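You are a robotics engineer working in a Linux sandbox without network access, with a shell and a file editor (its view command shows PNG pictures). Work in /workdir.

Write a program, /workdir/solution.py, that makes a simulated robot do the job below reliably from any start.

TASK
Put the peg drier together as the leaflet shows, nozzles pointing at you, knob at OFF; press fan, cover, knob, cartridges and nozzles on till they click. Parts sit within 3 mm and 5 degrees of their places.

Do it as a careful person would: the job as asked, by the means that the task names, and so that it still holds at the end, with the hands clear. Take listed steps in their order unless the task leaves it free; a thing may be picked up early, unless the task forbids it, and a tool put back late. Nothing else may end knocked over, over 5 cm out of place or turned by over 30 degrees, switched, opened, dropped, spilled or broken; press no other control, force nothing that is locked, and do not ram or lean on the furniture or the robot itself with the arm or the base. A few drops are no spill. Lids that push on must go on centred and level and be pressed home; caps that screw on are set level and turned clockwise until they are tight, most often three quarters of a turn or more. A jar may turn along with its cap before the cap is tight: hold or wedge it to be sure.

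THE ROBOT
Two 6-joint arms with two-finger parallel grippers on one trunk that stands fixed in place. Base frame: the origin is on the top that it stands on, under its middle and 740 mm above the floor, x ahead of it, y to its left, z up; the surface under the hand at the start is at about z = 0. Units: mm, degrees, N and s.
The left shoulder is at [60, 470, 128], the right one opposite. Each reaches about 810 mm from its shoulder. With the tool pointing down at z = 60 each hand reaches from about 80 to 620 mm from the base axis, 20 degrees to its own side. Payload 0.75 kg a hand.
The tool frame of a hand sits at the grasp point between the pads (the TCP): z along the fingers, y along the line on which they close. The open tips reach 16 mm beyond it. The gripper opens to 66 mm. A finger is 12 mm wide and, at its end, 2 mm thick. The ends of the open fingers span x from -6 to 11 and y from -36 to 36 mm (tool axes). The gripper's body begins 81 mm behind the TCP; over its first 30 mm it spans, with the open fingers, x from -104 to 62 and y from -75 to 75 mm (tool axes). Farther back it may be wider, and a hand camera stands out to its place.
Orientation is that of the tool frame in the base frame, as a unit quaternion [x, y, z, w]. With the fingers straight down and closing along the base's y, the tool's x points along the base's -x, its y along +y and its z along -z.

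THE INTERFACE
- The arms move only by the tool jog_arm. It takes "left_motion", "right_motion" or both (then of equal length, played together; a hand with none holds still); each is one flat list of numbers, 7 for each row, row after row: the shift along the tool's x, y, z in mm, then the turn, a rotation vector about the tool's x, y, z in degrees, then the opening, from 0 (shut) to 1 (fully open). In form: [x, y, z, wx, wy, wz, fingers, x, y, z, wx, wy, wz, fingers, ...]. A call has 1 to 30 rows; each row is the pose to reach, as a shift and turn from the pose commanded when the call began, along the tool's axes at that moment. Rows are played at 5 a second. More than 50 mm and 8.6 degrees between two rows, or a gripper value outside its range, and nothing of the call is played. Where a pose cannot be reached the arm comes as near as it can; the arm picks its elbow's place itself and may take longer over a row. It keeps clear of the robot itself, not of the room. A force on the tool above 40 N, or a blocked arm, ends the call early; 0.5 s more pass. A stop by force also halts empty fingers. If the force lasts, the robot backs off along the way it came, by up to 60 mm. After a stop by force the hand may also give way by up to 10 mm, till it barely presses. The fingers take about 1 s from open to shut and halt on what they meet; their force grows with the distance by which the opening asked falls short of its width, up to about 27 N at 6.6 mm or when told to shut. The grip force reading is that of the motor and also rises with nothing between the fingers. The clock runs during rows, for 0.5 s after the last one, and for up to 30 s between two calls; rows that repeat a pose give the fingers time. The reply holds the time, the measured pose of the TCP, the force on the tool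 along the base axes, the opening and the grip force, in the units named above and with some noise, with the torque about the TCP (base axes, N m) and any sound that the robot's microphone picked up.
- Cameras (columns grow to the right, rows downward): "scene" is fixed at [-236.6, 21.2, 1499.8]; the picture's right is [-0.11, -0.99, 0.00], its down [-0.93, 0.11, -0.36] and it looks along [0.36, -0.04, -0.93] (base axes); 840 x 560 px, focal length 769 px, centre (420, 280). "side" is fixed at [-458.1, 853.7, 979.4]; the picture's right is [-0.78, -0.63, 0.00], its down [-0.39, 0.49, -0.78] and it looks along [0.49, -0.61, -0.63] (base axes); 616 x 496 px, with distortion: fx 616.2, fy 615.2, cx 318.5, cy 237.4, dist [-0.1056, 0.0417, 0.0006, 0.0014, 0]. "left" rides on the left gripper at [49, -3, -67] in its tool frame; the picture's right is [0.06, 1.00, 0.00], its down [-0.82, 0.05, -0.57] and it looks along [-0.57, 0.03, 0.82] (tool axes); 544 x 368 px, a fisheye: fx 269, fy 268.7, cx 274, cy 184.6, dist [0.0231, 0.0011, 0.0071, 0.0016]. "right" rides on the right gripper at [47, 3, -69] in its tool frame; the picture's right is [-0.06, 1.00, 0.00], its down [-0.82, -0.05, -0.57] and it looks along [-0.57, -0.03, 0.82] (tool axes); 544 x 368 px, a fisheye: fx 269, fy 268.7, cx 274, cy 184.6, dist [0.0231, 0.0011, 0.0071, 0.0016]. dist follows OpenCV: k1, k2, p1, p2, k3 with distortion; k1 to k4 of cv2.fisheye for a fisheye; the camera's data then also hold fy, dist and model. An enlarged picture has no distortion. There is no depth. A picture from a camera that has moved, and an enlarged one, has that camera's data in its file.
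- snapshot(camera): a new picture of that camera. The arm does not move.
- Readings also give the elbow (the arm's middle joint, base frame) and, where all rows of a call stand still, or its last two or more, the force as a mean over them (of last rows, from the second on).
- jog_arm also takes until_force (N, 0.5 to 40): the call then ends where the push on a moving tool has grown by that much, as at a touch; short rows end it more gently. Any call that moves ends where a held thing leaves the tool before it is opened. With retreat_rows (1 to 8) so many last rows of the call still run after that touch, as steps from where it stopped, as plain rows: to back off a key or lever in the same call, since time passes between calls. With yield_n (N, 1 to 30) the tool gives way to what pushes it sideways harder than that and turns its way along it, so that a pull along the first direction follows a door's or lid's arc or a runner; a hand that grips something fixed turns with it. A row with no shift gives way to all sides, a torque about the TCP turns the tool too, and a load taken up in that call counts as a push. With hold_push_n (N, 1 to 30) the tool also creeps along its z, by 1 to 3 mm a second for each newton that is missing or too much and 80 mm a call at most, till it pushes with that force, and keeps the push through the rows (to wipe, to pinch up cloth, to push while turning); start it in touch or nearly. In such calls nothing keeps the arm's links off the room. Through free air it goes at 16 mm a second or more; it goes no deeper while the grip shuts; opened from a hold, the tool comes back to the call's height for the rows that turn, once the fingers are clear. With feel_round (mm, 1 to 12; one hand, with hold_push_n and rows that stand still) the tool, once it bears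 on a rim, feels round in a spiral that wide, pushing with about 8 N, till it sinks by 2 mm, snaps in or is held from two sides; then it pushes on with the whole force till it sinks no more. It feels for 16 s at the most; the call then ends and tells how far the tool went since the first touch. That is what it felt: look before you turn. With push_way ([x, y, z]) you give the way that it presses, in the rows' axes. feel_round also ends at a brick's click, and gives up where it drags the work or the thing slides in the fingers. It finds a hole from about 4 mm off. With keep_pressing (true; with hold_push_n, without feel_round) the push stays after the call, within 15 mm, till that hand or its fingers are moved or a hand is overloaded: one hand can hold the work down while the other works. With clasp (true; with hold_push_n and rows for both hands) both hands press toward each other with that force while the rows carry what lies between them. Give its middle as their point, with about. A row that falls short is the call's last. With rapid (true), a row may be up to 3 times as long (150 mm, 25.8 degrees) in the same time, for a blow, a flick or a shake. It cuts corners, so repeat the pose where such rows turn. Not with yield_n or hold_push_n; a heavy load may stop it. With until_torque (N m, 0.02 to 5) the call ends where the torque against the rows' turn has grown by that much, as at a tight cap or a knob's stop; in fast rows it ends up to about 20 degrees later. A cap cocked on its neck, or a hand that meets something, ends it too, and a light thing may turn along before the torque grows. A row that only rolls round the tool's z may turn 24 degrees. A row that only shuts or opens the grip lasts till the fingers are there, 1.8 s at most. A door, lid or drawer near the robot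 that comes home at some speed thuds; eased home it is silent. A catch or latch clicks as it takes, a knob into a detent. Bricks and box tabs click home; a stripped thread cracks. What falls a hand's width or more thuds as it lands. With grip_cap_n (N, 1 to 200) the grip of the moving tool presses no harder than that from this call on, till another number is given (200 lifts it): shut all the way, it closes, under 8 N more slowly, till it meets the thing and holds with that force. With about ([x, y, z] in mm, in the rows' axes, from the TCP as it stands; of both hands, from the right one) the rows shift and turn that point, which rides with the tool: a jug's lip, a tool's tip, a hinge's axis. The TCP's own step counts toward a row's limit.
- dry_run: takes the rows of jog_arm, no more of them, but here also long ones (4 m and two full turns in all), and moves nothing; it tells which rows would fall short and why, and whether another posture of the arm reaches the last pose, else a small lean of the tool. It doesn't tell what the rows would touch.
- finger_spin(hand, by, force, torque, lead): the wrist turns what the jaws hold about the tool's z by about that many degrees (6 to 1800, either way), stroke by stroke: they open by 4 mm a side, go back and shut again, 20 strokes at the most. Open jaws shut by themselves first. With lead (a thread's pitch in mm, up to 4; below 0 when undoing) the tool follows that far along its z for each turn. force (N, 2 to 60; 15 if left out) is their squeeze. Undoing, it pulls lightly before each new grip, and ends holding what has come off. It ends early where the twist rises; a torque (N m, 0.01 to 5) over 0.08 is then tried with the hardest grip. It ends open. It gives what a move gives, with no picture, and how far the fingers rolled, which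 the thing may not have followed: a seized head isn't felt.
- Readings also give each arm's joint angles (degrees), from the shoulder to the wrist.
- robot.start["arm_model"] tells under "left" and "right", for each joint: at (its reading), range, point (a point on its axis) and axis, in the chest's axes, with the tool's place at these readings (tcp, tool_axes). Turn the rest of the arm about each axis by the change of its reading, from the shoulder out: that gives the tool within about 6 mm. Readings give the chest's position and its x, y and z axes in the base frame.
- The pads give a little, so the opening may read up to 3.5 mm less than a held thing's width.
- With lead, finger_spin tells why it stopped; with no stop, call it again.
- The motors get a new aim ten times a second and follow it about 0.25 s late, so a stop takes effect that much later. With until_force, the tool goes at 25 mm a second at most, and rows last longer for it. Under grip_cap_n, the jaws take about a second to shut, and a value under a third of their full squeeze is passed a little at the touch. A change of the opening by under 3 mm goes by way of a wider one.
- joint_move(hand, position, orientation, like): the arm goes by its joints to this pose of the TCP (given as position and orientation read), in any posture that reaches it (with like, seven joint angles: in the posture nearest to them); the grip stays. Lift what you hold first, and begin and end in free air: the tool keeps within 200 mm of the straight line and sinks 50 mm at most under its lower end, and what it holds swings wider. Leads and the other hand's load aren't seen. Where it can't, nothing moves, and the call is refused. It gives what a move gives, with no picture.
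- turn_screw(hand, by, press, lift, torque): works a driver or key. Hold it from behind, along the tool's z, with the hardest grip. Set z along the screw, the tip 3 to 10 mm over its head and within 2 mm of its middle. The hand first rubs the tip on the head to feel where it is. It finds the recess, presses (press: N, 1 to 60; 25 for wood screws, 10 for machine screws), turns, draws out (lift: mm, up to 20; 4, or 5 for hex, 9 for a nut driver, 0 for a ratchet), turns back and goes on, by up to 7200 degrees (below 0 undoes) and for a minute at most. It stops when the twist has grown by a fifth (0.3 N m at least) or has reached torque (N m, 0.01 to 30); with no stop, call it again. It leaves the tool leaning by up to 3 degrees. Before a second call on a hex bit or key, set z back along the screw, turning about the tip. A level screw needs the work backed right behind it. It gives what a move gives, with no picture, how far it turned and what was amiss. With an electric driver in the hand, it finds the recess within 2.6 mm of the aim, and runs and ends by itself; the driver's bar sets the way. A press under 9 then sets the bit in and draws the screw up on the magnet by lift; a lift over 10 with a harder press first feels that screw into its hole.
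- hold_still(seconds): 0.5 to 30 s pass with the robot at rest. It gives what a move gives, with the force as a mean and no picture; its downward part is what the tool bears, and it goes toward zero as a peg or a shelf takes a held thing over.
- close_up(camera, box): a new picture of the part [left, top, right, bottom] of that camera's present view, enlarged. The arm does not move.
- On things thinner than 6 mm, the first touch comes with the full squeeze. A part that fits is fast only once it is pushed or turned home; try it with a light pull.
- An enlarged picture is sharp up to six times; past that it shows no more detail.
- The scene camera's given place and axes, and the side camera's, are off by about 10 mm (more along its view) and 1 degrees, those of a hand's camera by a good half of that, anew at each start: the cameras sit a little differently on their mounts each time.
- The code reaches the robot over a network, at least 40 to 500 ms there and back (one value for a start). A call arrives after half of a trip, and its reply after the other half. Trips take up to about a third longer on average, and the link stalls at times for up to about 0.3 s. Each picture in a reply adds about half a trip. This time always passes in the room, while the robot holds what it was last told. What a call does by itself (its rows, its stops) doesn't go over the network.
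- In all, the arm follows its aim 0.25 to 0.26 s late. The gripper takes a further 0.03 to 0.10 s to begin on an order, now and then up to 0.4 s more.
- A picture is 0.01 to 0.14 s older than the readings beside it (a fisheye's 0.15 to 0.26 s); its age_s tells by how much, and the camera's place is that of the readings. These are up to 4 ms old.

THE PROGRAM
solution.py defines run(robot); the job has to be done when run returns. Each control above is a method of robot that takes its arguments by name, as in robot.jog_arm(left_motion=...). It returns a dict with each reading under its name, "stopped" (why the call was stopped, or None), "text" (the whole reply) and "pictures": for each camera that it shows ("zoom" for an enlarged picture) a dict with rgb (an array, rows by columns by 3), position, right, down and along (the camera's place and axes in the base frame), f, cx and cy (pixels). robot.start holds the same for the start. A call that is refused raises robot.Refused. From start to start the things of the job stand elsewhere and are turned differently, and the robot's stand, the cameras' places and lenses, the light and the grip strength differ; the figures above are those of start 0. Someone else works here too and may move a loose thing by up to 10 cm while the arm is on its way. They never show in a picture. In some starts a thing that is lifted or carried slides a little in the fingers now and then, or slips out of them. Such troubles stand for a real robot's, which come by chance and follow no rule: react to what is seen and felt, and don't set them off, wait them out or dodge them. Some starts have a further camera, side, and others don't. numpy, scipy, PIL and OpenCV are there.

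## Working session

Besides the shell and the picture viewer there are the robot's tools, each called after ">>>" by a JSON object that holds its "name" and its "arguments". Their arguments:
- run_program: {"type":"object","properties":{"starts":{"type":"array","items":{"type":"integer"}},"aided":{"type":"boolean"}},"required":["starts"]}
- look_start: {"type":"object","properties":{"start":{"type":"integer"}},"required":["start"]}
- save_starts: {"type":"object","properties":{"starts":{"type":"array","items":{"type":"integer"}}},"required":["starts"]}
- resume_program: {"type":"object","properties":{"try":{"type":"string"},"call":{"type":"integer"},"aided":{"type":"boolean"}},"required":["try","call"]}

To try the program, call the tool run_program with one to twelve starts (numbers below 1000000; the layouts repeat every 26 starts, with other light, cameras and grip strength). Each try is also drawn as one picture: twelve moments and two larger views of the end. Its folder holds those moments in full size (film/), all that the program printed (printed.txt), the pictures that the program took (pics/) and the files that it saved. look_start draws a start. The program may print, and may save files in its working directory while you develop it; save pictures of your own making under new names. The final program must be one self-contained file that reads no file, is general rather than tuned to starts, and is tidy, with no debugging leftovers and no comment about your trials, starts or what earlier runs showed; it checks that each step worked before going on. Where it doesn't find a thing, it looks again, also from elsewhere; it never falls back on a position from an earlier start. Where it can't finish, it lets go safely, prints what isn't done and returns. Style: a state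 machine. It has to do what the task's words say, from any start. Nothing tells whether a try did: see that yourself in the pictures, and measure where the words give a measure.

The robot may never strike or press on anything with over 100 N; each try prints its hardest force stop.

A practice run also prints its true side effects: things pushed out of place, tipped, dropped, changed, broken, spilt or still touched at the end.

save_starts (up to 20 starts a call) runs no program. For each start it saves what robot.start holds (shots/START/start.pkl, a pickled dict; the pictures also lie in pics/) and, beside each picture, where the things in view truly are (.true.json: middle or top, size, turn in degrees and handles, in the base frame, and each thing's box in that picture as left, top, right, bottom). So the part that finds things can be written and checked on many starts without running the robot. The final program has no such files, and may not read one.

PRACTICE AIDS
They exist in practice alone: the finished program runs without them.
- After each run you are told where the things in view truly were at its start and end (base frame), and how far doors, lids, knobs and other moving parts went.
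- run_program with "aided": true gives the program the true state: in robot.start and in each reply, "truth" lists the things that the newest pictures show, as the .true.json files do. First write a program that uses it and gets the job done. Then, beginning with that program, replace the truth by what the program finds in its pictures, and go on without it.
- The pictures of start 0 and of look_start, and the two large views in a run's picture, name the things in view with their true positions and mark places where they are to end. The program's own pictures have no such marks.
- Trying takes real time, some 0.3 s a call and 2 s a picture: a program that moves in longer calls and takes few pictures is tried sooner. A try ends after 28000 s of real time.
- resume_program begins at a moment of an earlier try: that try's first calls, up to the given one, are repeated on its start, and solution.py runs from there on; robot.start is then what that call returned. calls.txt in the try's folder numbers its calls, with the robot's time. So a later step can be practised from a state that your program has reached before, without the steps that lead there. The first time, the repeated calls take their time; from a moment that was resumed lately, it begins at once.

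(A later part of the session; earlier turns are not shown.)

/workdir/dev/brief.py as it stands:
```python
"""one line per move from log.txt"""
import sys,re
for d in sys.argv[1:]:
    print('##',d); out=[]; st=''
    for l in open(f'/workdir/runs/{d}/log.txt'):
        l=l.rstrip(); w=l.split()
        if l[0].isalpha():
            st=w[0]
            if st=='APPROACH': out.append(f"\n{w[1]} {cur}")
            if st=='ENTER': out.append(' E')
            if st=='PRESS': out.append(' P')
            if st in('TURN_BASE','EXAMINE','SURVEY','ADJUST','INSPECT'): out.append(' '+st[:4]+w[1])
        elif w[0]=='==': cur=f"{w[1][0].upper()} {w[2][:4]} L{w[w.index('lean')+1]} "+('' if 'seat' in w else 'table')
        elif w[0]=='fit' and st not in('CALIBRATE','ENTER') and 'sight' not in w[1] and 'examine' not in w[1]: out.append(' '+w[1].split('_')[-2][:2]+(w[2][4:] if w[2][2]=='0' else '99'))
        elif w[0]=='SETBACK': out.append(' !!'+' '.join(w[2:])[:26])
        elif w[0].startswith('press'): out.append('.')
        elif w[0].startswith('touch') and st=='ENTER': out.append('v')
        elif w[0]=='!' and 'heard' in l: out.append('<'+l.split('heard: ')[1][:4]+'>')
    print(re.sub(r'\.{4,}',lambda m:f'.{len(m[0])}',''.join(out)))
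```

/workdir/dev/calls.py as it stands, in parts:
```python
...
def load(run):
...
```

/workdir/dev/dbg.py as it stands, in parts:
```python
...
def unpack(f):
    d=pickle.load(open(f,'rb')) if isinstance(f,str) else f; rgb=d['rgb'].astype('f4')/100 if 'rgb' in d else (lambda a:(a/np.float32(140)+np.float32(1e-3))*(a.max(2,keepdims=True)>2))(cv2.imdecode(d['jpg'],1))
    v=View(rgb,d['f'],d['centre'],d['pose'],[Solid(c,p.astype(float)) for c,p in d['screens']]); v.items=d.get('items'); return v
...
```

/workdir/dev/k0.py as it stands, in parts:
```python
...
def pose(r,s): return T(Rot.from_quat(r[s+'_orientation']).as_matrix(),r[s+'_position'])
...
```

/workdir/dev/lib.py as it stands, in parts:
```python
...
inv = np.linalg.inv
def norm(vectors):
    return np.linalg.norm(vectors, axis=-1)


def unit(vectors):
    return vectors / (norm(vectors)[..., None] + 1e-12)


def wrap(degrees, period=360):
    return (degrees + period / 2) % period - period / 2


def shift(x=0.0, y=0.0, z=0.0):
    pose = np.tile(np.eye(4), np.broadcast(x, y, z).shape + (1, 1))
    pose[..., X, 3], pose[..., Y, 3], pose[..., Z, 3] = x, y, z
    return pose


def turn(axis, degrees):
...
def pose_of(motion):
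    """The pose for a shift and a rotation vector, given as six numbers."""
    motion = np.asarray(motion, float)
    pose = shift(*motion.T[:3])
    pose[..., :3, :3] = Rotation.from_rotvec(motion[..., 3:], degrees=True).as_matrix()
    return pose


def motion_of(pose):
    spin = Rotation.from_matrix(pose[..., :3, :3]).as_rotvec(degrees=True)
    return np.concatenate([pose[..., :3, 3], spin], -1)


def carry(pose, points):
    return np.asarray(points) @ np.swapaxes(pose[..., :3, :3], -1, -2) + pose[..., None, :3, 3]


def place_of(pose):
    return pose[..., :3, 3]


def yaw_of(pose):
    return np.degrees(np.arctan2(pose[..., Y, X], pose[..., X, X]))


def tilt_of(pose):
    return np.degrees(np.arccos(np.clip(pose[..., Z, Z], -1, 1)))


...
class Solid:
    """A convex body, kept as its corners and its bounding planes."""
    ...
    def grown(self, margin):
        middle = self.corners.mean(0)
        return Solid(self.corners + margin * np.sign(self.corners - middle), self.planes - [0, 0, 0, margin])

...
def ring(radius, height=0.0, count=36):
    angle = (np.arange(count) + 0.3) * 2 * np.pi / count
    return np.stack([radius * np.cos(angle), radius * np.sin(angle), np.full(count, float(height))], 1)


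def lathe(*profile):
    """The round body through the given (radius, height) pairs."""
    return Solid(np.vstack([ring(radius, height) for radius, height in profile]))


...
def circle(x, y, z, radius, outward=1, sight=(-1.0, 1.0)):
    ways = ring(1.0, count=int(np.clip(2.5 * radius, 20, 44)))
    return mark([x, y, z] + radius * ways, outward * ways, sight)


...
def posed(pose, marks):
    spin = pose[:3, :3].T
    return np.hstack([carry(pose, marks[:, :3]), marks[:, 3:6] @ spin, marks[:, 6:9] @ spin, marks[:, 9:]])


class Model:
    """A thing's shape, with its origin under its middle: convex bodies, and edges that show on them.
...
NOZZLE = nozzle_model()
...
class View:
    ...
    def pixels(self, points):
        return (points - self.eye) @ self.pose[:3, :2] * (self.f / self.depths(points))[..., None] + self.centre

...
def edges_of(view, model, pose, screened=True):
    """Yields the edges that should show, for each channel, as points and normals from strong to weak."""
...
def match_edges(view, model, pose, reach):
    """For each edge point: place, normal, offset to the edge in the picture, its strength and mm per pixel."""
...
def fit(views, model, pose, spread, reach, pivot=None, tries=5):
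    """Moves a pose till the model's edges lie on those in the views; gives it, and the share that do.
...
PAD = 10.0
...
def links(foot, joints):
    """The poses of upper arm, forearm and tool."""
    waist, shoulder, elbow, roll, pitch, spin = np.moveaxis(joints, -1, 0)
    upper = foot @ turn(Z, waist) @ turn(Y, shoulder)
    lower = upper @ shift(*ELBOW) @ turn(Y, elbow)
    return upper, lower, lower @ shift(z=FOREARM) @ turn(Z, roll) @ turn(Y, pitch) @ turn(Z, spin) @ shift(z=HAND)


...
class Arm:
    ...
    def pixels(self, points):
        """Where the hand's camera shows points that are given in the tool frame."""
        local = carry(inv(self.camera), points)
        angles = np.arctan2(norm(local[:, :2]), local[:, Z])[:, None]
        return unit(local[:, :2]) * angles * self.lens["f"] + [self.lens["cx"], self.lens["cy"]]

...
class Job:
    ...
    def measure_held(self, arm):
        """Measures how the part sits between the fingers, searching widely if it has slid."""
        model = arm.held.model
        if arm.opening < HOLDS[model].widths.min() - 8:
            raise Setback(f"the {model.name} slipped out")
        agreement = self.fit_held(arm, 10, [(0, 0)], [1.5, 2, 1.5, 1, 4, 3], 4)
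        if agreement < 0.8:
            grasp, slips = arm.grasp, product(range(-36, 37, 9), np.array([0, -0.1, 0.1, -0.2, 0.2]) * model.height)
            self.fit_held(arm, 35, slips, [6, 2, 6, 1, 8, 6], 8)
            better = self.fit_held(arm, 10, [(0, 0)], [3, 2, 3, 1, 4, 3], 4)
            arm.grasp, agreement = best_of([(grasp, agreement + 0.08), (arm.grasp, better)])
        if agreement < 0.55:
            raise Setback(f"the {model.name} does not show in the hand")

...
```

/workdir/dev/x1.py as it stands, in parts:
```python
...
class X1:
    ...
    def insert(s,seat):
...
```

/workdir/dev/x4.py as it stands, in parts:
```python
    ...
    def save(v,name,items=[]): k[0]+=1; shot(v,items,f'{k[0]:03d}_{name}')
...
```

View /workdir/v/a.png

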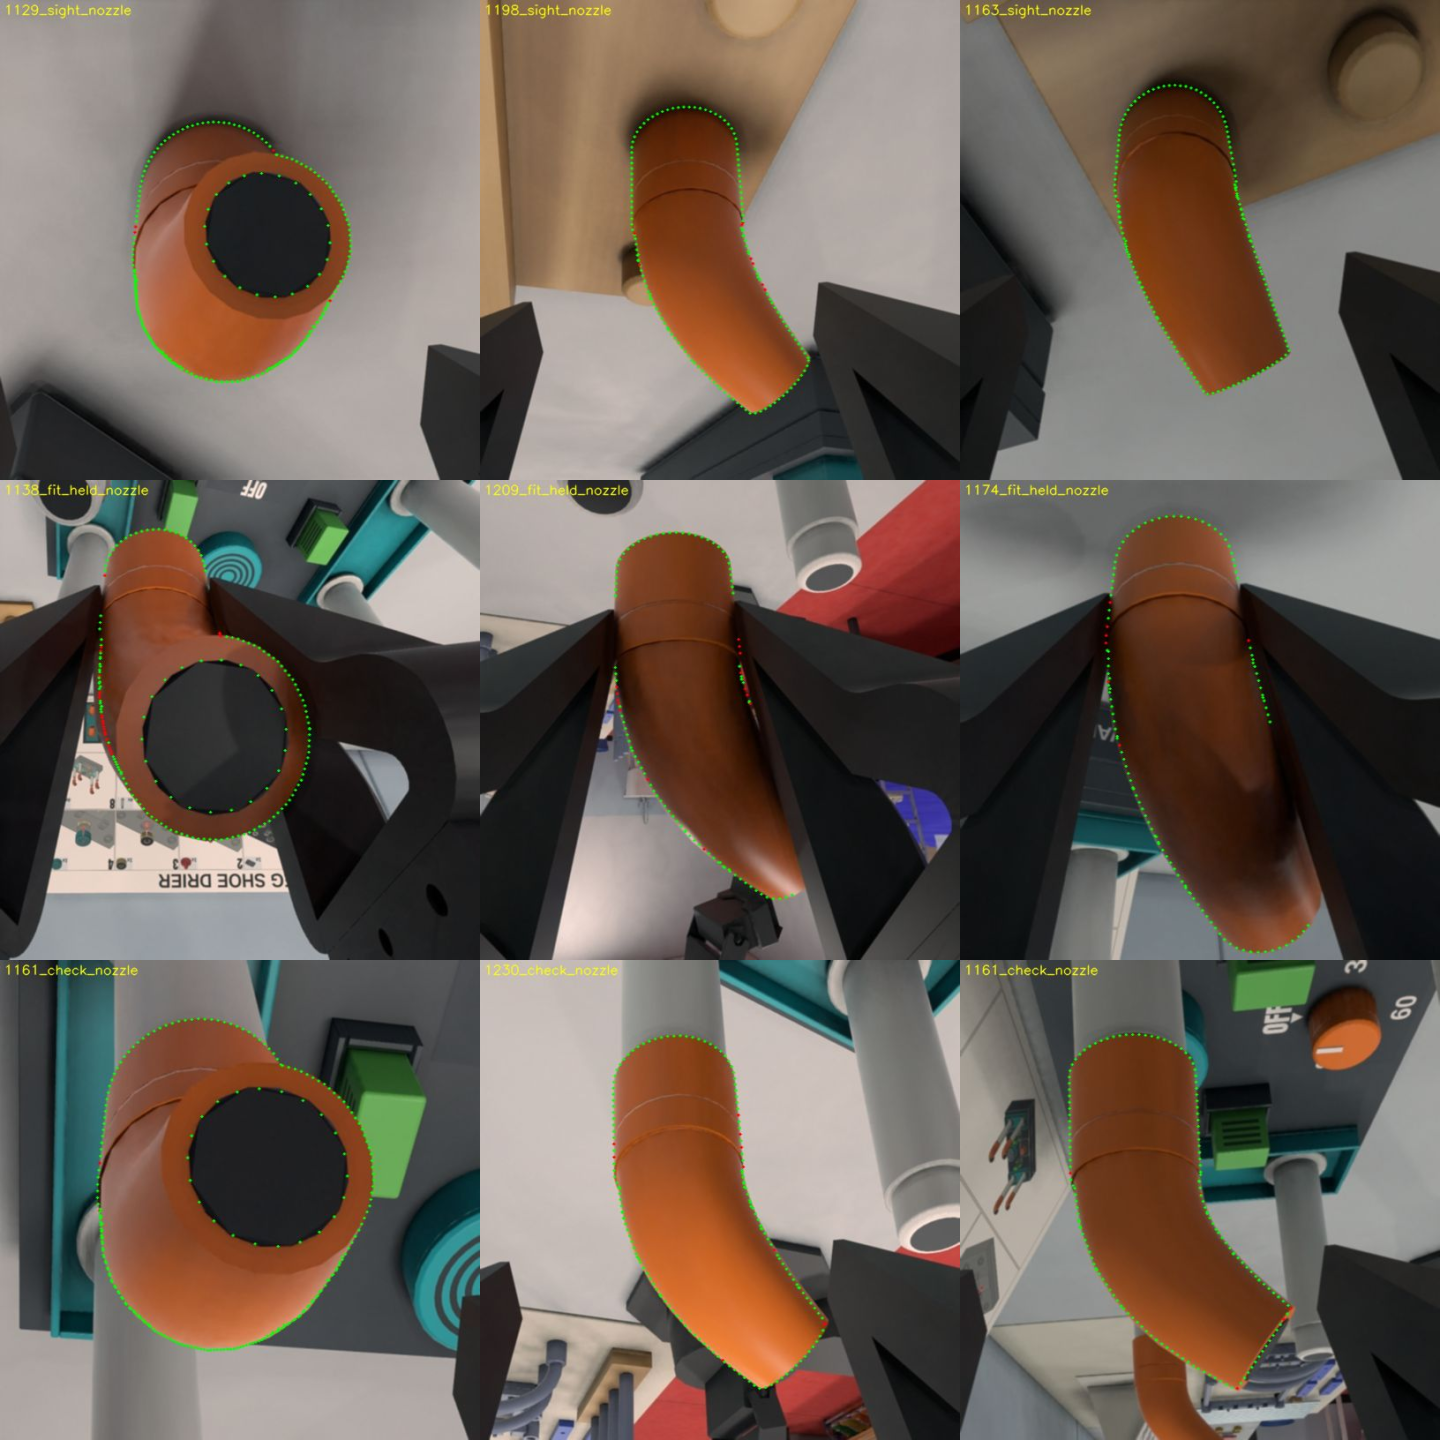

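```bash
cd /workdir && export OMP_NUM_THREADS=1 && cat > dev/noz.py <<'E'
import sys,glob; sys.path.insert(0,'/workdir/dev')
from calls import *
from dbg import unpack
def items(runs):
    for run in runs:
        rows=load(run)
        for f in sorted(glob.glob(f'/workdir/runs/{run}/fits/*_nozzle.pkl')):
            n=int(f.split('/')[-1][:4]); who=f.split('/')[-1][5:-11]
            if who=='examine': continue
            d=pickle.load(open(f,'rb')); P=d['items'][0][1]; c=carry(P,[NOZZLE.middle])[0]; r=rows[n-1]
            T=[t for t in r['reply'].get('truth',[]) if t['name']=='air nozzle' and norm(t['centre']-c)<12]
            if not T or T[0]['tilt']>10: continue
            yield run,n,who,d,P,T[0],r
if __name__=='__main__':
    np.set_printoptions(precision=1)
    for run,n,who,d,P,t,r in items(sys.argv[1:]):
        e=carry(inv(P),[place_of(d['pose'])])[0]-[0,-10,45]
        print(run[9:],n,who[:5],f"az {np.degrees(np.arctan2(e[0],-e[1])):.0f} el {np.degrees(np.arcsin(unit(e)[2])):.0f}",f"dyaw {wrap(yaw_of(P)-t['yaw']):.1f} tilt {tilt_of(P):.1f}/{t['tilt']}",P[2,:2]*57.3)
E
python dev/noz.py 021_start14 021_start25 021_start2 021_start11 | paste - - | column -t -s$'\t' | cut -c1-150
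```

```text
bash: column: command not found
```

```bash
cd /workdir && export OMP_NUM_THREADS=1 && python dev/noz.py 021_start14 021_start25 021_start2 021_start11 | paste - - | cut -c1-150
```

```text
14 1129 sight az 16 el 62 dyaw 0.1 tilt 0.1/0 [-0.  -0.1]	14 1138 fit_h az 13 el 41 dyaw 5.2 tilt 2.2/0 [ 2.2 -0.1]
14 1161 check az 16 el 61 dyaw 0.2 tilt 2.6/3 [-2.6  0.1]	14 1163 sight az 138 el 42 dyaw -0.9 tilt 0.5/0 [0.4 0.2]
14 1172 fit_h az 137 el 22 dyaw -0.1 tilt 0.5/0 [-0.3 -0.4]	14 1174 fit_h az 137 el 21 dyaw -0.0 tilt 0.1/0 [ 0.1 -0. ]
14 1196 check az 138 el 44 dyaw -0.8 tilt 0.4/1 [-0.1  0.4]	14 1198 sight az 127 el 33 dyaw -2.4 tilt 0.2/0 [0.1 0.2]
14 1207 fit_h az 125 el 15 dyaw -3.6 tilt 2.9/0 [-2.7 -1.2]	14 1209 fit_h az 125 el 16 dyaw -4.3 tilt 3.7/0 [-3.3 -1.6]
14 1230 check az 124 el 34 dyaw -3.1 tilt 2.2/1 [1.5 1.7]	25 1055 sight az 137 el 43 dyaw 0.6 tilt 0.1/0 [0.1 0.1]
25 1064 fit_h az 139 el 20 dyaw 1.9 tilt 1.2/1 [ 0.9 -0.8]	25 1066 fit_h az 140 el 20 dyaw 0.8 tilt 1.2/1 [ 1.2 -0.3]
25 1077 sight az 138 el 42 dyaw -0.5 tilt 0.6/0 [0.1 0.6]	25 1082 sight az -16 el 47 dyaw 0.6 tilt 0.3/0 [0.2 0.2]
25 1094 fit_h az -16 el 30 dyaw 1.1 tilt 0.2/0 [ 0.1 -0.2]	25 1118 check az -16 el 47 dyaw 0.3 tilt 0.3/0 [-0.2  0.2]
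25 1121 sight az 113 el 20 dyaw -18.6 tilt 0.1/0 [ 0.1 -0. ]	25 1123 sight az 92 el 20 dyaw -2.7 tilt 0.4/0 [ 0.1 -0.4]
25 1125 sight az 92 el 20 dyaw -2.0 tilt 0.5/0 [ 0.  -0.5]	25 1134 fit_h az 95 el 3 dyaw -4.0 tilt 5.9/1 [-5.7  1.5]
25 1161 check az 92 el 23 dyaw -7.0 tilt 3.6/4 [ 3.4 -1.4]	25 1163 sight az 151 el 55 dyaw 1.1 tilt 0.3/0 [0.2 0.2]
25 1174 fit_h az 154 el 27 dyaw -1.0 tilt 4.1/4 [2.  3.6]	25 1185 sight az 152 el 51 dyaw 0.2 tilt 0.5/0 [0.2 0.5]
25 1190 sight az -15 el 48 dyaw 0.0 tilt 0.3/0 [ 0.  -0.3]	25 1199 fit_h az -15 el 29 dyaw 1.3 tilt 0.4/1 [ 0.  -0.4]
25 1224 check az -16 el 47 dyaw 0.4 tilt 0.6/0 [0.5 0.4]	2 1550 sight az 153 el 57 dyaw -0.4 tilt 0.4/0 [0.4 0.1]
2 1560 fit_h az 153 el 33 dyaw -0.7 tilt 1.7/1 [1.6 0.6]	2 1569 sight az 151 el 56 dyaw -1.0 tilt 0.4/0 [0.1 0.4]
2 1573 sight az -15 el 48 dyaw -0.6 tilt 0.3/0 [-0.2 -0.3]	2 1582 fit_h az -16 el 28 dyaw 0.5 tilt 0.5/0 [ 0.3 -0.5]
2 1607 check az -17 el 47 dyaw 0.3 tilt 0.2/0 [0.2 0.1]	2 1610 sight az 18 el 64 dyaw 0.4 tilt 0.1/0 [ 0.1 -0. ]
2 1620 fit_h az 15 el 42 dyaw 3.4 tilt 1.5/0 [ 1.5 -0.1]	2 1643 check az 17 el 64 dyaw 1.0 tilt 1.0/1 [-1.  -0.2]
2 1645 sight az -163 el 71 dyaw 0.7 tilt 0.8/0 [-0.  -0.8]	2 1655 fit_h az -162 el 46 dyaw 0.1 tilt 0.6/0 [ 0.5 -0.4]
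2 1677 check az -156 el 71 dyaw 0.3 tilt 0.9/1 [-0.1 -0.9]	11 2190 sight az 13 el 48 dyaw 0.9 tilt 0.1/0 [0.1 0. ]
11 2199 fit_h az 11 el 26 dyaw 1.9 tilt 1.3/0 [ 1.1 -0.7]	11 2224 check az 15 el 46 dyaw -0.6 tilt 0.6/0 [-0.6 -0.2]
11 2227 sight az 94 el 21 dyaw -0.6 tilt 0.6/0 [ 0.2 -0.6]	11 2236 fit_h az 92 el 3 dyaw 0.5 tilt 4.2/1 [-3.8  1.8]
11 2265 check az 86 el 19 dyaw 4.2 tilt 4.6/2 [ 4.2 -1.9]	11 2267 sight az 13 el 63 dyaw 0.6 tilt 0.1/0 [0.1 0.1]
11 2277 fit_h az 10 el 41 dyaw 3.3 tilt 0.8/0 [ 0.8 -0.4]	11 2298 check az 12 el 61 dyaw 0.0 tilt 0.2/0 [-0.2 -0. ]
```

```bash
cd /workdir && export OMP_NUM_THREADS=1 && cat > dev/nozba.py <<'E'
import sys; sys.path.insert(0,'/workdir/dev')
from noz import *
from scipy.sparse import lil_matrix
np.set_printoptions(precision=2)
R0=np.array([(0, 28, 0, 16.3), (0.9, 37.4, 11, 16.1), (3.6, 46.1, 23, 15.8),(8, 54, 34, 15.2), (13.9, 61.3, 43, 14.4), (21.4, 68.3, 50, 13.3),(30.2, 75.2, 54, 12)])
def shape(p):
    R=R0+p[:28].reshape(7,4)*[1,1,3,1]; a,h,l,r=R.T; poses=shift(0,-a,h)@turn(X,l); rings=[carry(P,ring(x,count=24)) for P,x in zip(poses,r)]
    return [np.vstack([ring(16.9+p[28],p[30]),ring(16.9+p[28],28.5+p[29])])]+[np.vstack(q) for q in zip(rings,rings[1:])],carry(poses[-1],ring(8.95+p[31],-0.1+p[32],24)),R
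def model(p):
    S,D,R=shape(p); a,h,l,r=R.T; poses=shift(0,-a,h)@turn(X,l)
    return Model('nozzle','orange',[Solid(s) for s in S],bright=[posed(poses[-1],circle(0,0,-0.1+p[32],8.95+p[31],-1))])
def sd(poly,px):
    h=poly[cv2.convexHull(poly.astype('f4'),returnPoints=False)[:,0]]; e=np.roll(h,-1,0)-h; n=unit(np.stack([e[:,1],-e[:,0]],1)); n*=np.sign(((h-h.mean(0))*n).sum(1))[:,None]
    return (px@n.T-(h*n).sum(1)).max(1)
data=[]
for run,n,who,d,P,t,r in items([f'021_start{k}' for k in (14,25,2,11,22,17,9,4,18,5)]):
    if t['tilt']>0 or abs(wrap(yaw_of(P)-t['yaw']))>8: continue
    v=unpack(d); G=shift(*place_of(P))@turn(Z,t['yaw']); G=shift(*(carry(P,[NOZZLE.middle])-carry(G,[NOZZLE.middle]))[0])@G
    v.screens=[s.grown(1.5) for s in v.screens]; data.append(dict(v=v,G=G,who=who,name=f'{run[9:]}:{n}',x=np.zeros(6)))
print(len(data)); p=np.zeros(33)
for it in range(3):
    M=model(p)
    for o in data:
        v=o['v']; P,a=fit([v],M,o['G']@pose_of(o['x']),[3,3,3,.3,.3,.5],3 if it==0 else 1.2); o['P']=P
        if it==0: o['x']=motion_of(inv(o['G'])@P)
        k=len(next(edges_of(v,M,P))[1]); m=match_edges(v,M,P,1.0); ok=(m[:,7]>.6)&(np.abs(m[:,6])<.9); px=v.pixels(m[:,:3]+m[:,3:6]*m[:,6:7])
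        o['out']=px[:k][ok[:k]][::2]; o['disc']=px[k:][ok[k:]]; o['s']=np.median(m[:,8])
    def res(z):
        S,D,R=shape(z[:33]); out=[]
        for o,x in zip(data,z[33:].reshape(-1,6)):
            P=o['G']@pose_of(x); v=o['v']; e=np.min([sd(v.pixels(carry(P,s)),o['out']) for s in S],0)
            out+=[e*o['s']/.12]+([sd(v.pixels(carry(P,D)),o['disc'])*o['s']/.12] if len(o['disc']) else [])+[x[3:]/[.15,.15,.2]]
        return np.concatenate(out+[z[:33]/np.r_[np.ones(30),.001,1,1]])
    z=np.concatenate([p]+[o['x'] for o in data]); N=len(res(z)); J=lil_matrix((N,len(z)),dtype=int); J[:,:33]=1; i=0
    for k,o in enumerate(data): n=len(o['out'])+len(o['disc'])+3; J[i:i+n,33+6*k:39+6*k]=1; i+=n
    r0=np.median(np.abs(res(z))); s=least_squares(res,z,jac_sparsity=J,loss='soft_l1',max_nfev=10,diff_step=None,x_scale='jac'); p=s.x[:33]
    for o,x in zip(data,s.x[33:].reshape(-1,6)): o['x']=x
    print(it,r0*.12,np.median(np.abs(s.fun))*.12,flush=True)
print(shape(p)[2],p[28:]); np.save('/workdir/dev/nozp.npy',p); print(np.std([o['x'][3:] for o in data],0))
E
time python dev/nozba.py
```

```text
54
0 0.1315963472664 0.10383277269855268
1 0.11073498821228317 0.10485568712302987
2 0.10912440840416816 0.10439984288969778
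[[-0.4  28.08 -0.77 15.63]
 [ 0.9  38.72 11.34 15.77]
 [ 3.14 46.16 17.92 15.63]
 [ 7.52 54.72 23.62 15.  ]
 [13.   61.25 42.76 14.32]
 [19.78 68.21 42.39 13.21]
 [30.16 76.05 51.61 11.78]] [-0.28  1.33 -0.   -0.08  0.19]
[0.43 0.27 0.51]
real	0m38.659s
user	0m37.647s
sys	0m0.519s
```

```bash
cd /workdir && export OMP_NUM_THREADS=1 && cat > dev/noz2.py <<'E'
import sys; sys.path.insert(0,'/workdir/dev')
from noz import *
src=open('/workdir/dev/nozba.py').read(); exec(src[src.index('R0='):src.index('def sd')])
M=model(np.load('/workdir/dev/nozp.npy')); np.set_printoptions(precision=1); E={}
seen=set()
for run,n,who,d,P,t,r in items([f'021_start{k}' for k in (14,25,2,11,22,17,9,4,18,5)]):
    if who!='fit_held' or (run,n-2) in seen: continue
    seen.add((run,n)); s=r['args']['camera']; a=r['arms'][s]; v=unpack(d)
    B=pose_of([46.9,-2.8,-68.5,-28.1,-26.45,83.65] if s=='left' else [46.9,2.9,-68.5,-26.9,-28.55,90.2]); T=v.pose@inv(B@a['cal'][1]); G=T@a['grasp']; pad=T@shift(z=PAD); sc=v.screens; out=[]
    e=carry(inv(P),[place_of(d['pose'])])[0]-[0,-10,45]
    out.append((wrap(yaw_of(G)-t['yaw']),tilt_of(G),0))
    for m,g,sp in ((NOZZLE,0,[1,4,3]),(M,0,[1,4,3]),(M,1.5,[1,4,3]),(M,1.5,[.3,.6,1.5]),(M,1.5,[.15,.3,.6])):
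        v.screens=[x.grown(g) for x in sc]; F,ag=fit([v],m,G,[1.5,2,1.5]+sp,4,pad,6); out.append((wrap(yaw_of(F)-t['yaw']),tilt_of(F),ag))
    print(run[9:],n,f"az{np.degrees(np.arctan2(e[0],-e[1])):.0f} T{t['tilt']}",' | '.join(f'{y:4.1f} {ti:3.1f} {ag:.2f}' for y,ti,ag in out))
    E[run,n]=out
print(np.sqrt(np.mean(np.array(list(E.values()))**2,0)))
E
python dev/noz2.py
```

```text
14 1138 az13 T0  0.7 0.2 0.00 |  3.6 1.5 0.91 |  3.6 1.4 0.90 |  3.6 1.4 0.91 |  2.6 0.8 0.89 |  0.7 0.5 0.84
14 1172 az137 T0 -1.7 0.5 0.00 | -1.8 1.8 0.82 | -1.7 1.3 0.91 | -1.8 0.8 0.89 |  1.2 1.8 0.90 | -1.4 0.5 0.86
14 1207 az125 T0 -3.2 0.7 0.00 | -2.9 2.5 0.86 | -2.7 1.5 0.83 | -2.7 1.4 0.91 | -2.3 1.1 0.89 | -2.5 1.0 0.89
25 1064 az139 T1  2.1 0.3 0.00 | -0.4 3.8 0.81 |  0.5 1.2 0.86 | -0.6 2.0 0.86 |  0.4 0.8 0.86 |  0.9 0.5 0.84
25 1094 az-16 T0  1.2 0.3 0.00 |  1.1 0.8 0.92 |  1.3 0.2 0.95 |  1.2 0.2 0.97 |  1.1 0.2 0.96 |  1.1 0.2 0.95
25 1134 az95 T1 -5.9 0.6 0.00 | -3.8 5.8 0.90 | -3.9 3.7 0.94 | -3.2 4.0 0.94 | -4.6 1.2 0.95 | -5.3 0.7 0.91
25 1174 az154 T4 -0.9 0.1 0.00 | -1.8 4.8 0.91 | -1.1 4.3 0.92 | -1.4 6.1 0.93 | -1.1 0.4 0.93 | -1.0 0.1 0.94
25 1199 az-15 T1  2.3 0.2 0.00 |  2.2 0.9 0.90 |  1.6 0.3 0.90 |  1.8 0.4 0.92 |  2.1 0.4 0.92 |  2.4 0.3 0.91
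2 1560 az153 T1  0.9 0.1 0.00 | -0.0 2.4 0.90 | -0.5 0.9 0.92 | -0.8 0.9 0.93 | -1.0 0.6 0.91 | -0.7 0.5 0.91
2 1582 az-16 T0 -0.3 0.2 0.00 |  1.0 0.9 0.96 |  0.4 0.7 0.98 |  0.5 0.7 0.98 |  0.1 0.6 0.99 | -0.1 0.4 0.98
2 1620 az15 T0  0.3 0.1 0.00 |  3.2 1.5 0.93 |  2.4 0.9 0.92 |  2.4 1.0 0.93 |  1.7 0.6 0.91 |  0.9 0.2 0.89
2 1655 az-162 T0 -6.4 0.4 0.00 | -5.6 0.3 0.89 | -0.4 1.4 0.89 | -1.0 2.3 0.92 | -4.8 0.4 0.92 | -6.4 0.3 0.90
11 2199 az11 T0  0.2 0.1 0.00 |  1.5 0.9 0.89 |  0.7 0.1 0.90 |  1.7 0.3 0.93 |  1.3 0.2 0.94 |  0.5 0.1 0.92
11 2236 az92 T1 -1.0 0.6 0.00 |  1.0 4.7 0.90 |  1.2 3.7 0.96 |  0.9 4.0 0.94 |  0.3 2.1 0.89 | -0.8 0.8 0.90
11 2277 az10 T0  0.9 0.1 0.00 |  3.2 0.8 0.94 |  2.9 0.5 0.93 |  3.1 0.6 0.95 |  2.7 0.5 0.95 |  2.0 0.3 0.95
22 801 az-22 T0 -0.7 0.1 0.00 |  0.6 0.7 0.89 | -0.2 0.5 0.90 | -0.2 0.5 0.92 | -0.4 0.4 0.91 | -0.6 0.3 0.91
22 828 az-22 T0  0.2 0.2 0.00 |  0.0 0.3 0.88 |  0.5 0.1 0.88 |  0.9 0.3 0.87 |  0.4 0.0 0.88 |  0.2 0.1 0.88
22 867 az164 T1 -0.1 0.1 0.00 |  0.3 1.6 0.90 |  0.1 1.2 0.94 |  0.2 1.1 0.94 |  0.5 0.6 0.93 |  0.6 0.4 0.92
22 905 az165 T0  0.8 0.2 0.00 |  1.5 0.4 0.94 |  0.7 0.4 0.96 | -0.2 0.3 0.96 |  0.2 0.2 0.95 |  0.7 0.2 0.95
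17 1013 az-19 T0  0.7 0.2 0.00 |  0.4 1.5 0.93 |  0.1 0.9 0.92 | -0.4 1.0 0.93 | -0.4 0.8 0.94 |  0.4 0.4 0.93
17 1051 az-154 T0 -0.2 0.4 0.00 |  0.7 2.2 0.84 |  0.8 0.9 0.90 |  1.9 1.4 0.89 | -0.6 0.2 0.91 | -0.7 0.3 0.90
17 1079 az4 T0  1.0 0.1 0.00 |  0.7 0.2 0.94 |  0.3 0.3 0.94 | -0.0 0.3 0.96 |  0.1 0.2 0.95 |  0.5 0.2 0.94
17 1157 az123 T4 -1.6 0.9 0.00 | -0.6 1.8 0.83 | -0.8 2.7 0.84 | -0.5 2.4 0.84 | -0.5 2.2 0.83 | -0.9 1.4 0.78
17 1184 az-176 T1 -0.3 0.1 0.00 | -2.3 1.6 0.78 | -2.3 1.2 0.78 | -0.9 1.6 0.74 | -1.0 0.5 0.75 | -0.8 0.2 0.73
[[2.1 0.4 0. ]
 [2.2 2.4 0.9]
 [1.7 1.7 0.9]
 [1.7 2.  0.9]
 [1.8 0.9 0.9]
 [2.  0.5 0.9]]
```

```bash
cd /workdir && export OMP_NUM_THREADS=1
cat > dev/filt.py <<'E'
import sys,glob; sys.path.insert(0,'/workdir/dev')
from calls import *
from dbg import unpack
M0=Model("filter","any",[lathe((25.5,0),(25.5,26))],0,bright=[circle(0,0,26,25.5,-1)]); A=[];B=[]
for f in sorted(glob.glob('/workdir/runs/0[12]*/fits/*_sight_filter.pkl'))[-40:]:
    v=unpack(f); P=v.items[0][1]
    if tilt_of(P)>3: continue
    P,a=fit([v],M0,P,[3,3,3,.2,.2,.1],2)
    if a<.85: continue
    m=match_edges(v,Model('x',None,[lathe((1,0),(1,26))],bright=[circle(0,0,25,11)]),P,1.6); m=m[m[:,7]>.7]
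    loc=carry(inv(P),m[:,:3]); rad=unit(loc*[1,1,0])@P[:3,:3].T
    A+=[np.column_stack([(m[:,3:6]*rad).sum(1),m[:,3:6]@P[:3,2]])]; B+=[m[:,6]]
    if len(m)>8: print(f[14:-17],len(m),a.round(2),np.linalg.lstsq(A[-1],B[-1],rcond=None)[0]+[11,25],(180-tilt_of(v.pose)).round())
A=np.vstack(A);B=np.concatenate(B); s=least_squares(lambda x:(A@x-B)/.15,[0,0],loss='cauchy'); print(s.x+[11,25],np.median(np.abs(s.fun))*.15)
E
python dev/filt.py | tail -16
```

```text
021_start17/fits/0086 22 1.0 [10.56 25.35] 35.0
021_start17/fits/0109 27 1.0 [10.65 25.04] 35.0
021_start17/fits/0342 27 0.99 [10.68 25.07] 35.0
021_start2/fits/0171 27 0.99 [10.79 25.38] 2.0
021_start2/fits/0206 27 0.99 [10.75 25.45] 2.0
021_start2/fits/0208 27 1.0 [10.76 25.39] 2.0
021_start2/fits/0458 27 1.0 [10.74 25.3 ] 5.0
021_start2/fits/0460 27 1.0 [10.8  24.84] 35.0
021_start2/fits/0480 25 1.0 [10.75 25.25] 34.0
021_start2/fits/0485 27 1.0 [11.   24.85] 23.0
021_start22/fits/0124 25 1.0 [10.75 26.14] 23.0
021_start25/fits/0198 27 1.0 [10.75 25.44] 3.0
021_start4/fits/0064 20 1.0 [10.63 25.05] 35.0
021_start4/fits/0087 26 1.0 [10.69 25.45] 34.0
021_start5/fits/0086 27 1.0 [10.96 24.85] 23.0
[10.95 24.7 ] 0.10268435858781948
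```

```bash
cd /workdir && grep -n -B9 -A8 "pop" runs/021_start22/log.txt | cut -c1-150 | head -40; grep -c pop runs/021_start*/log.txt | tr '\n' ' '; python dev/brief.py 021_start22 021_start17 | cut -c1-110 | awk 'length>3' | head -48
```

```text
118-      ease #174 miss [ 0.71 -0.07  0.11] rot [-0.11 -0.17  0.22] h 21.6 off [ 0.71 -0.07] F [-2.  5.  3.]
119-      touch(19) #174-180 [21.61 21.51 18.81 18.42 17.73 16.31 13.91] off [ 0.71 -0.07] [ 1.17 -0.17] F [ 2. -3.  3.]
120-PRESS #180 t=287
121-      press(0,) #181 miss [-0.47 -0.23  1.72] rot [ 0.03 -0.13  0.16] h 12.1 off [ 0.7 -0.4] F [ 2. -4. -0.]
122-      press(0,) #182 miss [ 0.22 -0.48  3.69] rot [ 0.05 -0.29 -0.04] h 12.3 off [ 0.91 -0.87] F [-4.  5. -1.]
123-      press(5,) #183 miss [-0.67  2.5  -2.26] rot [0.01 0.54 0.  ] h 6.6 off [0.25 1.63] F [-3.  8.  1.]
124-   ! heard: snap
125-      press(5,) #184 miss [ 0.21 -0.49 -2.42] rot [-0.02  0.29 -0.03] h 0.6 off [0.46 1.14] F [  7. -13.   6.]
126-CHECK #184 t=292
127:   ! heard: pop
128-    fit 0188_check_cover a=0.99 [ 0.39  0.04  1.86  0.53 -0.57  0.27]
129-    fit 0188_check_cover a=0.22 [ 1.    2.29 -0.76 -0.72  0.12 -0.21]
130-    truth-goal [4.03 0.3  1.56] yaw -10.1 tilt 0
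131-PLAN #188 t=296
132-  == right cartridge [ 462. -565.   20.] tilt 0 lean 12 head 90.0 cost -2.1 seat [-58.1  -4.5   0. ] cpu 0.4
133-APPROACH #190 t=304
134-    fit 0192_sight_cartridge a=0.95 [-0.05 -1.27  1.12  0.81  0.33 -2.15]
135-    fit 0192_sight_cartridge a=0.95 [ 0.37 -0.24  1.12  0.82  0.33 -2.15]
runs/021_start11/log.txt:0 runs/021_start14/log.txt:0 runs/021_start17/log.txt:0 runs/021_start18/log.txt:0 runs/021_start2/log.txt:0 runs/021_start22/log.txt:1 runs/021_start25/log.txt:0 runs/021_start4/log.txt:0 runs/021_start5/log.txt:0 runs/021_start9/log.txt:0 ## 021_start22
 SURV#50
#60 L fan L25  he89 ba87 Evvv P..<snap>. ch00 ch00
#122 L filt L12  he86 ba90 Ev P... ch90 ch90
#154 L cove L-12  he97 ba89 Ev P...<snap>.<pop> ch99 ch22
#190 R cart L12  he99 ba89 Evvv P.4<snap>. ch99 ch93
#245 R cart L-35  he90 ba89 Ev P.5<snap>. ch99 ch57
#280 R knob L0  he94 ba92 Ev P..<snap>. ch99 ch94
#315 L tray L12  he97 ba99 Evv P.. ch96 ch95
#358 L tray L0 table he93
#384 R tray L12  he97 ba99 Ev P... ch98 ch95
#417 R tube L-35  he92 se00 !!seat for the tube is not w SURV#434 he84
#457 R tube L35  he66 he89 se67 Ev P.4 he89 se77 Ev P.5 he89 se75 Ev P.5 !!tube does not go home #536 SURV#538
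#565 R tube L-35  he99 se82 Ev P.6 ch98 ch58
#599 R tube L-25  he97 se83 Ev P.5 ch86 ch52
#637 R tube L-12  he97 se83 Ev P.7 ch96 ch49
#673 R nozz L-48 table he90 EXAM#696
#700 R tube L-90 table he89
#721 R tube L-12  he98 se94 Ev P.6 ch99 ch53
#757 R nozz L-48  he83 se96 Ev P.5<snap>. ch96 ch29
#790 R nozz L-12 table he86
#815 L nozz L-12  he89 se99 Ev P.6<snap>. ch97 ch21
#856 R nozz L-12  he94 se97 Ev P.5<snap>. ch96 ch52
#892 R nozz L12  he93 se98 Ev P.6<snap>. ch99 ch92 INSP#929
## 021_start17
 SURV#52
#62 L tray L0 table he88
#84 L filt L0 table he91 TURN#109 ba96 ba97 !!in row 3 (left hand): the  SURV#137 TURN#150 ba95 ba98 !!in row 
#308 L fan L0  he96 ba94 Ev P...<snap>. ch00 ch00
#340 L filt L0  he87 ba83 Evv P... ch82 ch79
#387 L cove L0  he98 ba87 Ev P.5<snap>. ch99 ch27
#425 R cart L0  he85 ba91 Ev P.6<snap>. ch99 ch95
#463 R tube L-35 table he88
#486 R cart L25  he99 ba95 Evv P.6<snap>. ch99 ch94
#542 R knob L0  he94 ba91 Evv P..<snap>. ch99 ch93
#583 L tray L0  he93 ba83 Evvvv he90 ba77 Evvvv P... ch94 ch91
#699 L tray L0 table he95
#727 R tray L12  he92 ba00 ba14 !!base is not where it was # SURV#743 he94
#770 R tray L12  he86 ba97 Evvvv he86 ba99 Ev P... ch90 ch90
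#850 R tube L-12  he92 se82 Ev P.6 ch91 ch45
#888 R tube L-12  he97 se69 Ev P.5 ch99 ch51
#925 L tube L-25  he95 se98 Ev P.5 ch92 ch55
#960 R tube L-35  he69 he95 se67 Ev P.10 ch92 ch55
#1002 R nozz L-25  he85 se98 Ev P.6<snap>. ch98 ch31
#1040 R nozz L-25 table he79 he83
#1066 L nozz L-12  he92 se99 Ev P.4<snap>. ch99 ch18
#1105 R nozz L0  he88 se79 Ev P.5<snap>. ch99 ch43 EXAM#1140
#1144 R nozz L-60 table he83
```

```bash
cd /workdir && export OMP_NUM_THREADS=1 && python - <<'E'
import sys; sys.path.insert(0,'dev')
from calls import *
np.set_printoptions(precision=1)
rows=load('021_start22')
for r in rows[181:188]:
    a=r['arms']['left']; T=[t for t in r['reply'].get('truth',[]) if t['name']=='filter cover']
    print(r['n'],r['name'],place_of(a['tool']),'cmd',place_of(links(a['cal'][2],a['c']+a['cal'][0])[2]),a.get('F'),r['reply'].get('left_opening'),T and T[0]['centre'],r['extra'][-40:])
print()
for run in ('14','25','2','11','17','22'):
    rows=load('021_start'+run); o=[]
    for i,r in enumerate(rows):
        if r['state']=='check' and rows[i-1]['state']=='press':
            s=[s for s,a in rows[i-1]['arms'].items() if a['held']][0]; a,b=rows[i-1]['arms'][s],r['arms'][s]
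            if a['held'] in('fan','cover','knob','cartridge','nozzle'): o.append(f"{a['held'][:3]} {a['F'][2]:.0f}>{b['F'][2]:.0f} dz{b['tool'][2,3]-a['tool'][2,3]:.1f}")
    print(run,' | '.join(o))
E
sed -n '/^LINE_UP #46/,/SETBACK/p' runs/021_start22/log.txt | grep -v ease | cut -c1-140 | head -14
```

```text
182 jog_arm [327.  -42.4  98.8] cmd [328.1 -44.7 112.2] [-3.7  5.2 -1. ] 57.9 [329.0, -41.0, 86.0] time_s: 289.1
183 jog_arm [326.5 -40.2  93. ] cmd [326.6 -42.   98.9] [-3.1  8.1  0.6] 57.9 [328.0, -39.0, 80.0] time_s: 290.7
184 jog_arm [326.6 -40.6  87.1] cmd [326.  -39.6  93.1] [  7.1 -13.3   6.1] 57.9 [329.0, -39.0, 75.0] time_s: 292.0 | heard: snap
185 jog_arm [326.8 -40.8  87. ] cmd [328.  -43.5 104.1] [-9.8 17.7 -2.9] 57.9 [329.0, -39.0, 75.0] time_s: 292.9 | heard: pop
186 jog_arm [326.7 -40.7  88. ] cmd [328.  -43.5 104.1] [  6.8 -12.9   1.8] 66.1 [329.0, -40.0, 76.0] time_s: 293.9
187 jog_arm [320.7 -29.8 146.8] cmd [320.2 -31.5 173.8] [ 2.2 -4.  -4.5] 66.1 [329.0, -40.0, 76.0] time_s: 296.0
188 close_up [320.7 -29.8 146.8] cmd [320.2 -31.5 173.8] None None [329.0, -40.0, 76.0] times; it has an f, cx and cy of its own

14 fan -0>-5 dz0.0 | cov 5>-3 dz-0.1 | car 11>2 dz-0.1 | car 10>-2 dz-0.1 | kno 9>-6 dz-0.0 | noz 12>8 dz-0.2 | noz 10>-4 dz0.0 | noz 15>5 dz0.3 | noz 11>-4 dz-0.0
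25 fan 5>1 dz-0.0 | cov 5>-2 dz-0.0 | car 14>-7 dz0.3 | car 8>2 dz-0.1 | kno 12>-4 dz0.0 | noz 13>-2 dz0.3 | noz 14>2 dz0.3 | noz 13>1 dz0.1 | noz 15>-3 dz-0.0
2 fan 6>-0 dz-0.4 | cov 6>-9 dz0.1 | car 18>6 dz0.2 | car 8>-5 dz0.1 | kno 10>-4 dz0.1 | noz 7>-8 dz-0.1 | noz 6>6 dz-0.2 | noz 15>-7 dz0.2 | noz 11>1 dz0.0
11 fan 20>-4 dz1.8 | cov 7>-5 dz-0.1 | car 11>1 dz-0.2 | car 10>-1 dz-0.3 | kno 4>-5 dz-0.5 | noz 10>-7 dz1.9 | noz 13>-5 dz0.1 | noz 23>-7 dz-0.5 | noz 12>-4 dz-0.1
17 fan 9>-6 dz0.1 | cov 6>0 dz0.0 | car 9>-4 dz-0.2 | car 10>-4 dz0.0 | kno 6>-3 dz-0.2 | noz 14>2 dz0.1 | noz 11>0 dz-0.1 | noz 13>-6 dz0.1 | noz 12>4 dz-0.3
22 fan 11>-2 dz0.0 | cov 6>-3 dz-0.1 | car 10>-3 dz-0.1 | car 9>-5 dz-0.1 | kno 7>3 dz0.0 | noz 11>1 dz-0.1 | noz 11>-1 dz-0.4 | noz 12>-2 dz-0.0 | noz 12>-3 dz0.1
LINE_UP #468 t=726
    fit 0471_fit_held_tube a=0.66 [-2.04  0.49  4.53 -0.1   1.07 -0.32]
    fit 0473_fit_held_tube a=0.89 [-0.07  0.2  -0.45 -0.2  -0.83 -0.54]
    fit 0474_measure_seat_collar a=0.67 [ 0.48 -1.33  0.02  0.    0.   -0.  ]
ENTER #475 t=738
      touch(27) #481-487 [30.81 30.87 29.64 29.77 27.56 22.4  19.99] off [0.4  0.17] [ 0.43 -1.79] F [10. 23.  6.]
PRESS #487 t=749
      press(0,) #488 miss [0.77 0.66 1.39] rot [-0.07 -0.   -0.18] h 17.9 off [ 1.2  -1.13] F [1. 3. 0.]
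      press(0,) #489 miss [-0.1 -0.2  3.6] rot [-0.08 -0.   -0.18] h 18.0 off [ 1.09 -1.34] F [1. 4. 3.]
      press(5,) #490 miss [0.41 0.69 3.23] rot [-0.02  0.17 -0.2 ] h 17.7 off [ 1.51 -0.65] F [ 6. 15. 14.]
      press(10,) #491 miss [-1.86 -1.83  3.63] rot [-0.1  -0.17 -0.29] h 17.8 off [-0.35 -2.47] F [-3. -8.  4.]
LINE_UP #492 t=756
    fit 0494_fit_held_tube a=0.89 [-1.87 -0.57 -1.5   0.35 -0.96  0.58]
    fit 0495_measure_seat_collar a=0.77 [-0.4   0.14 -0.06  0.    0.   -0.  ]
```

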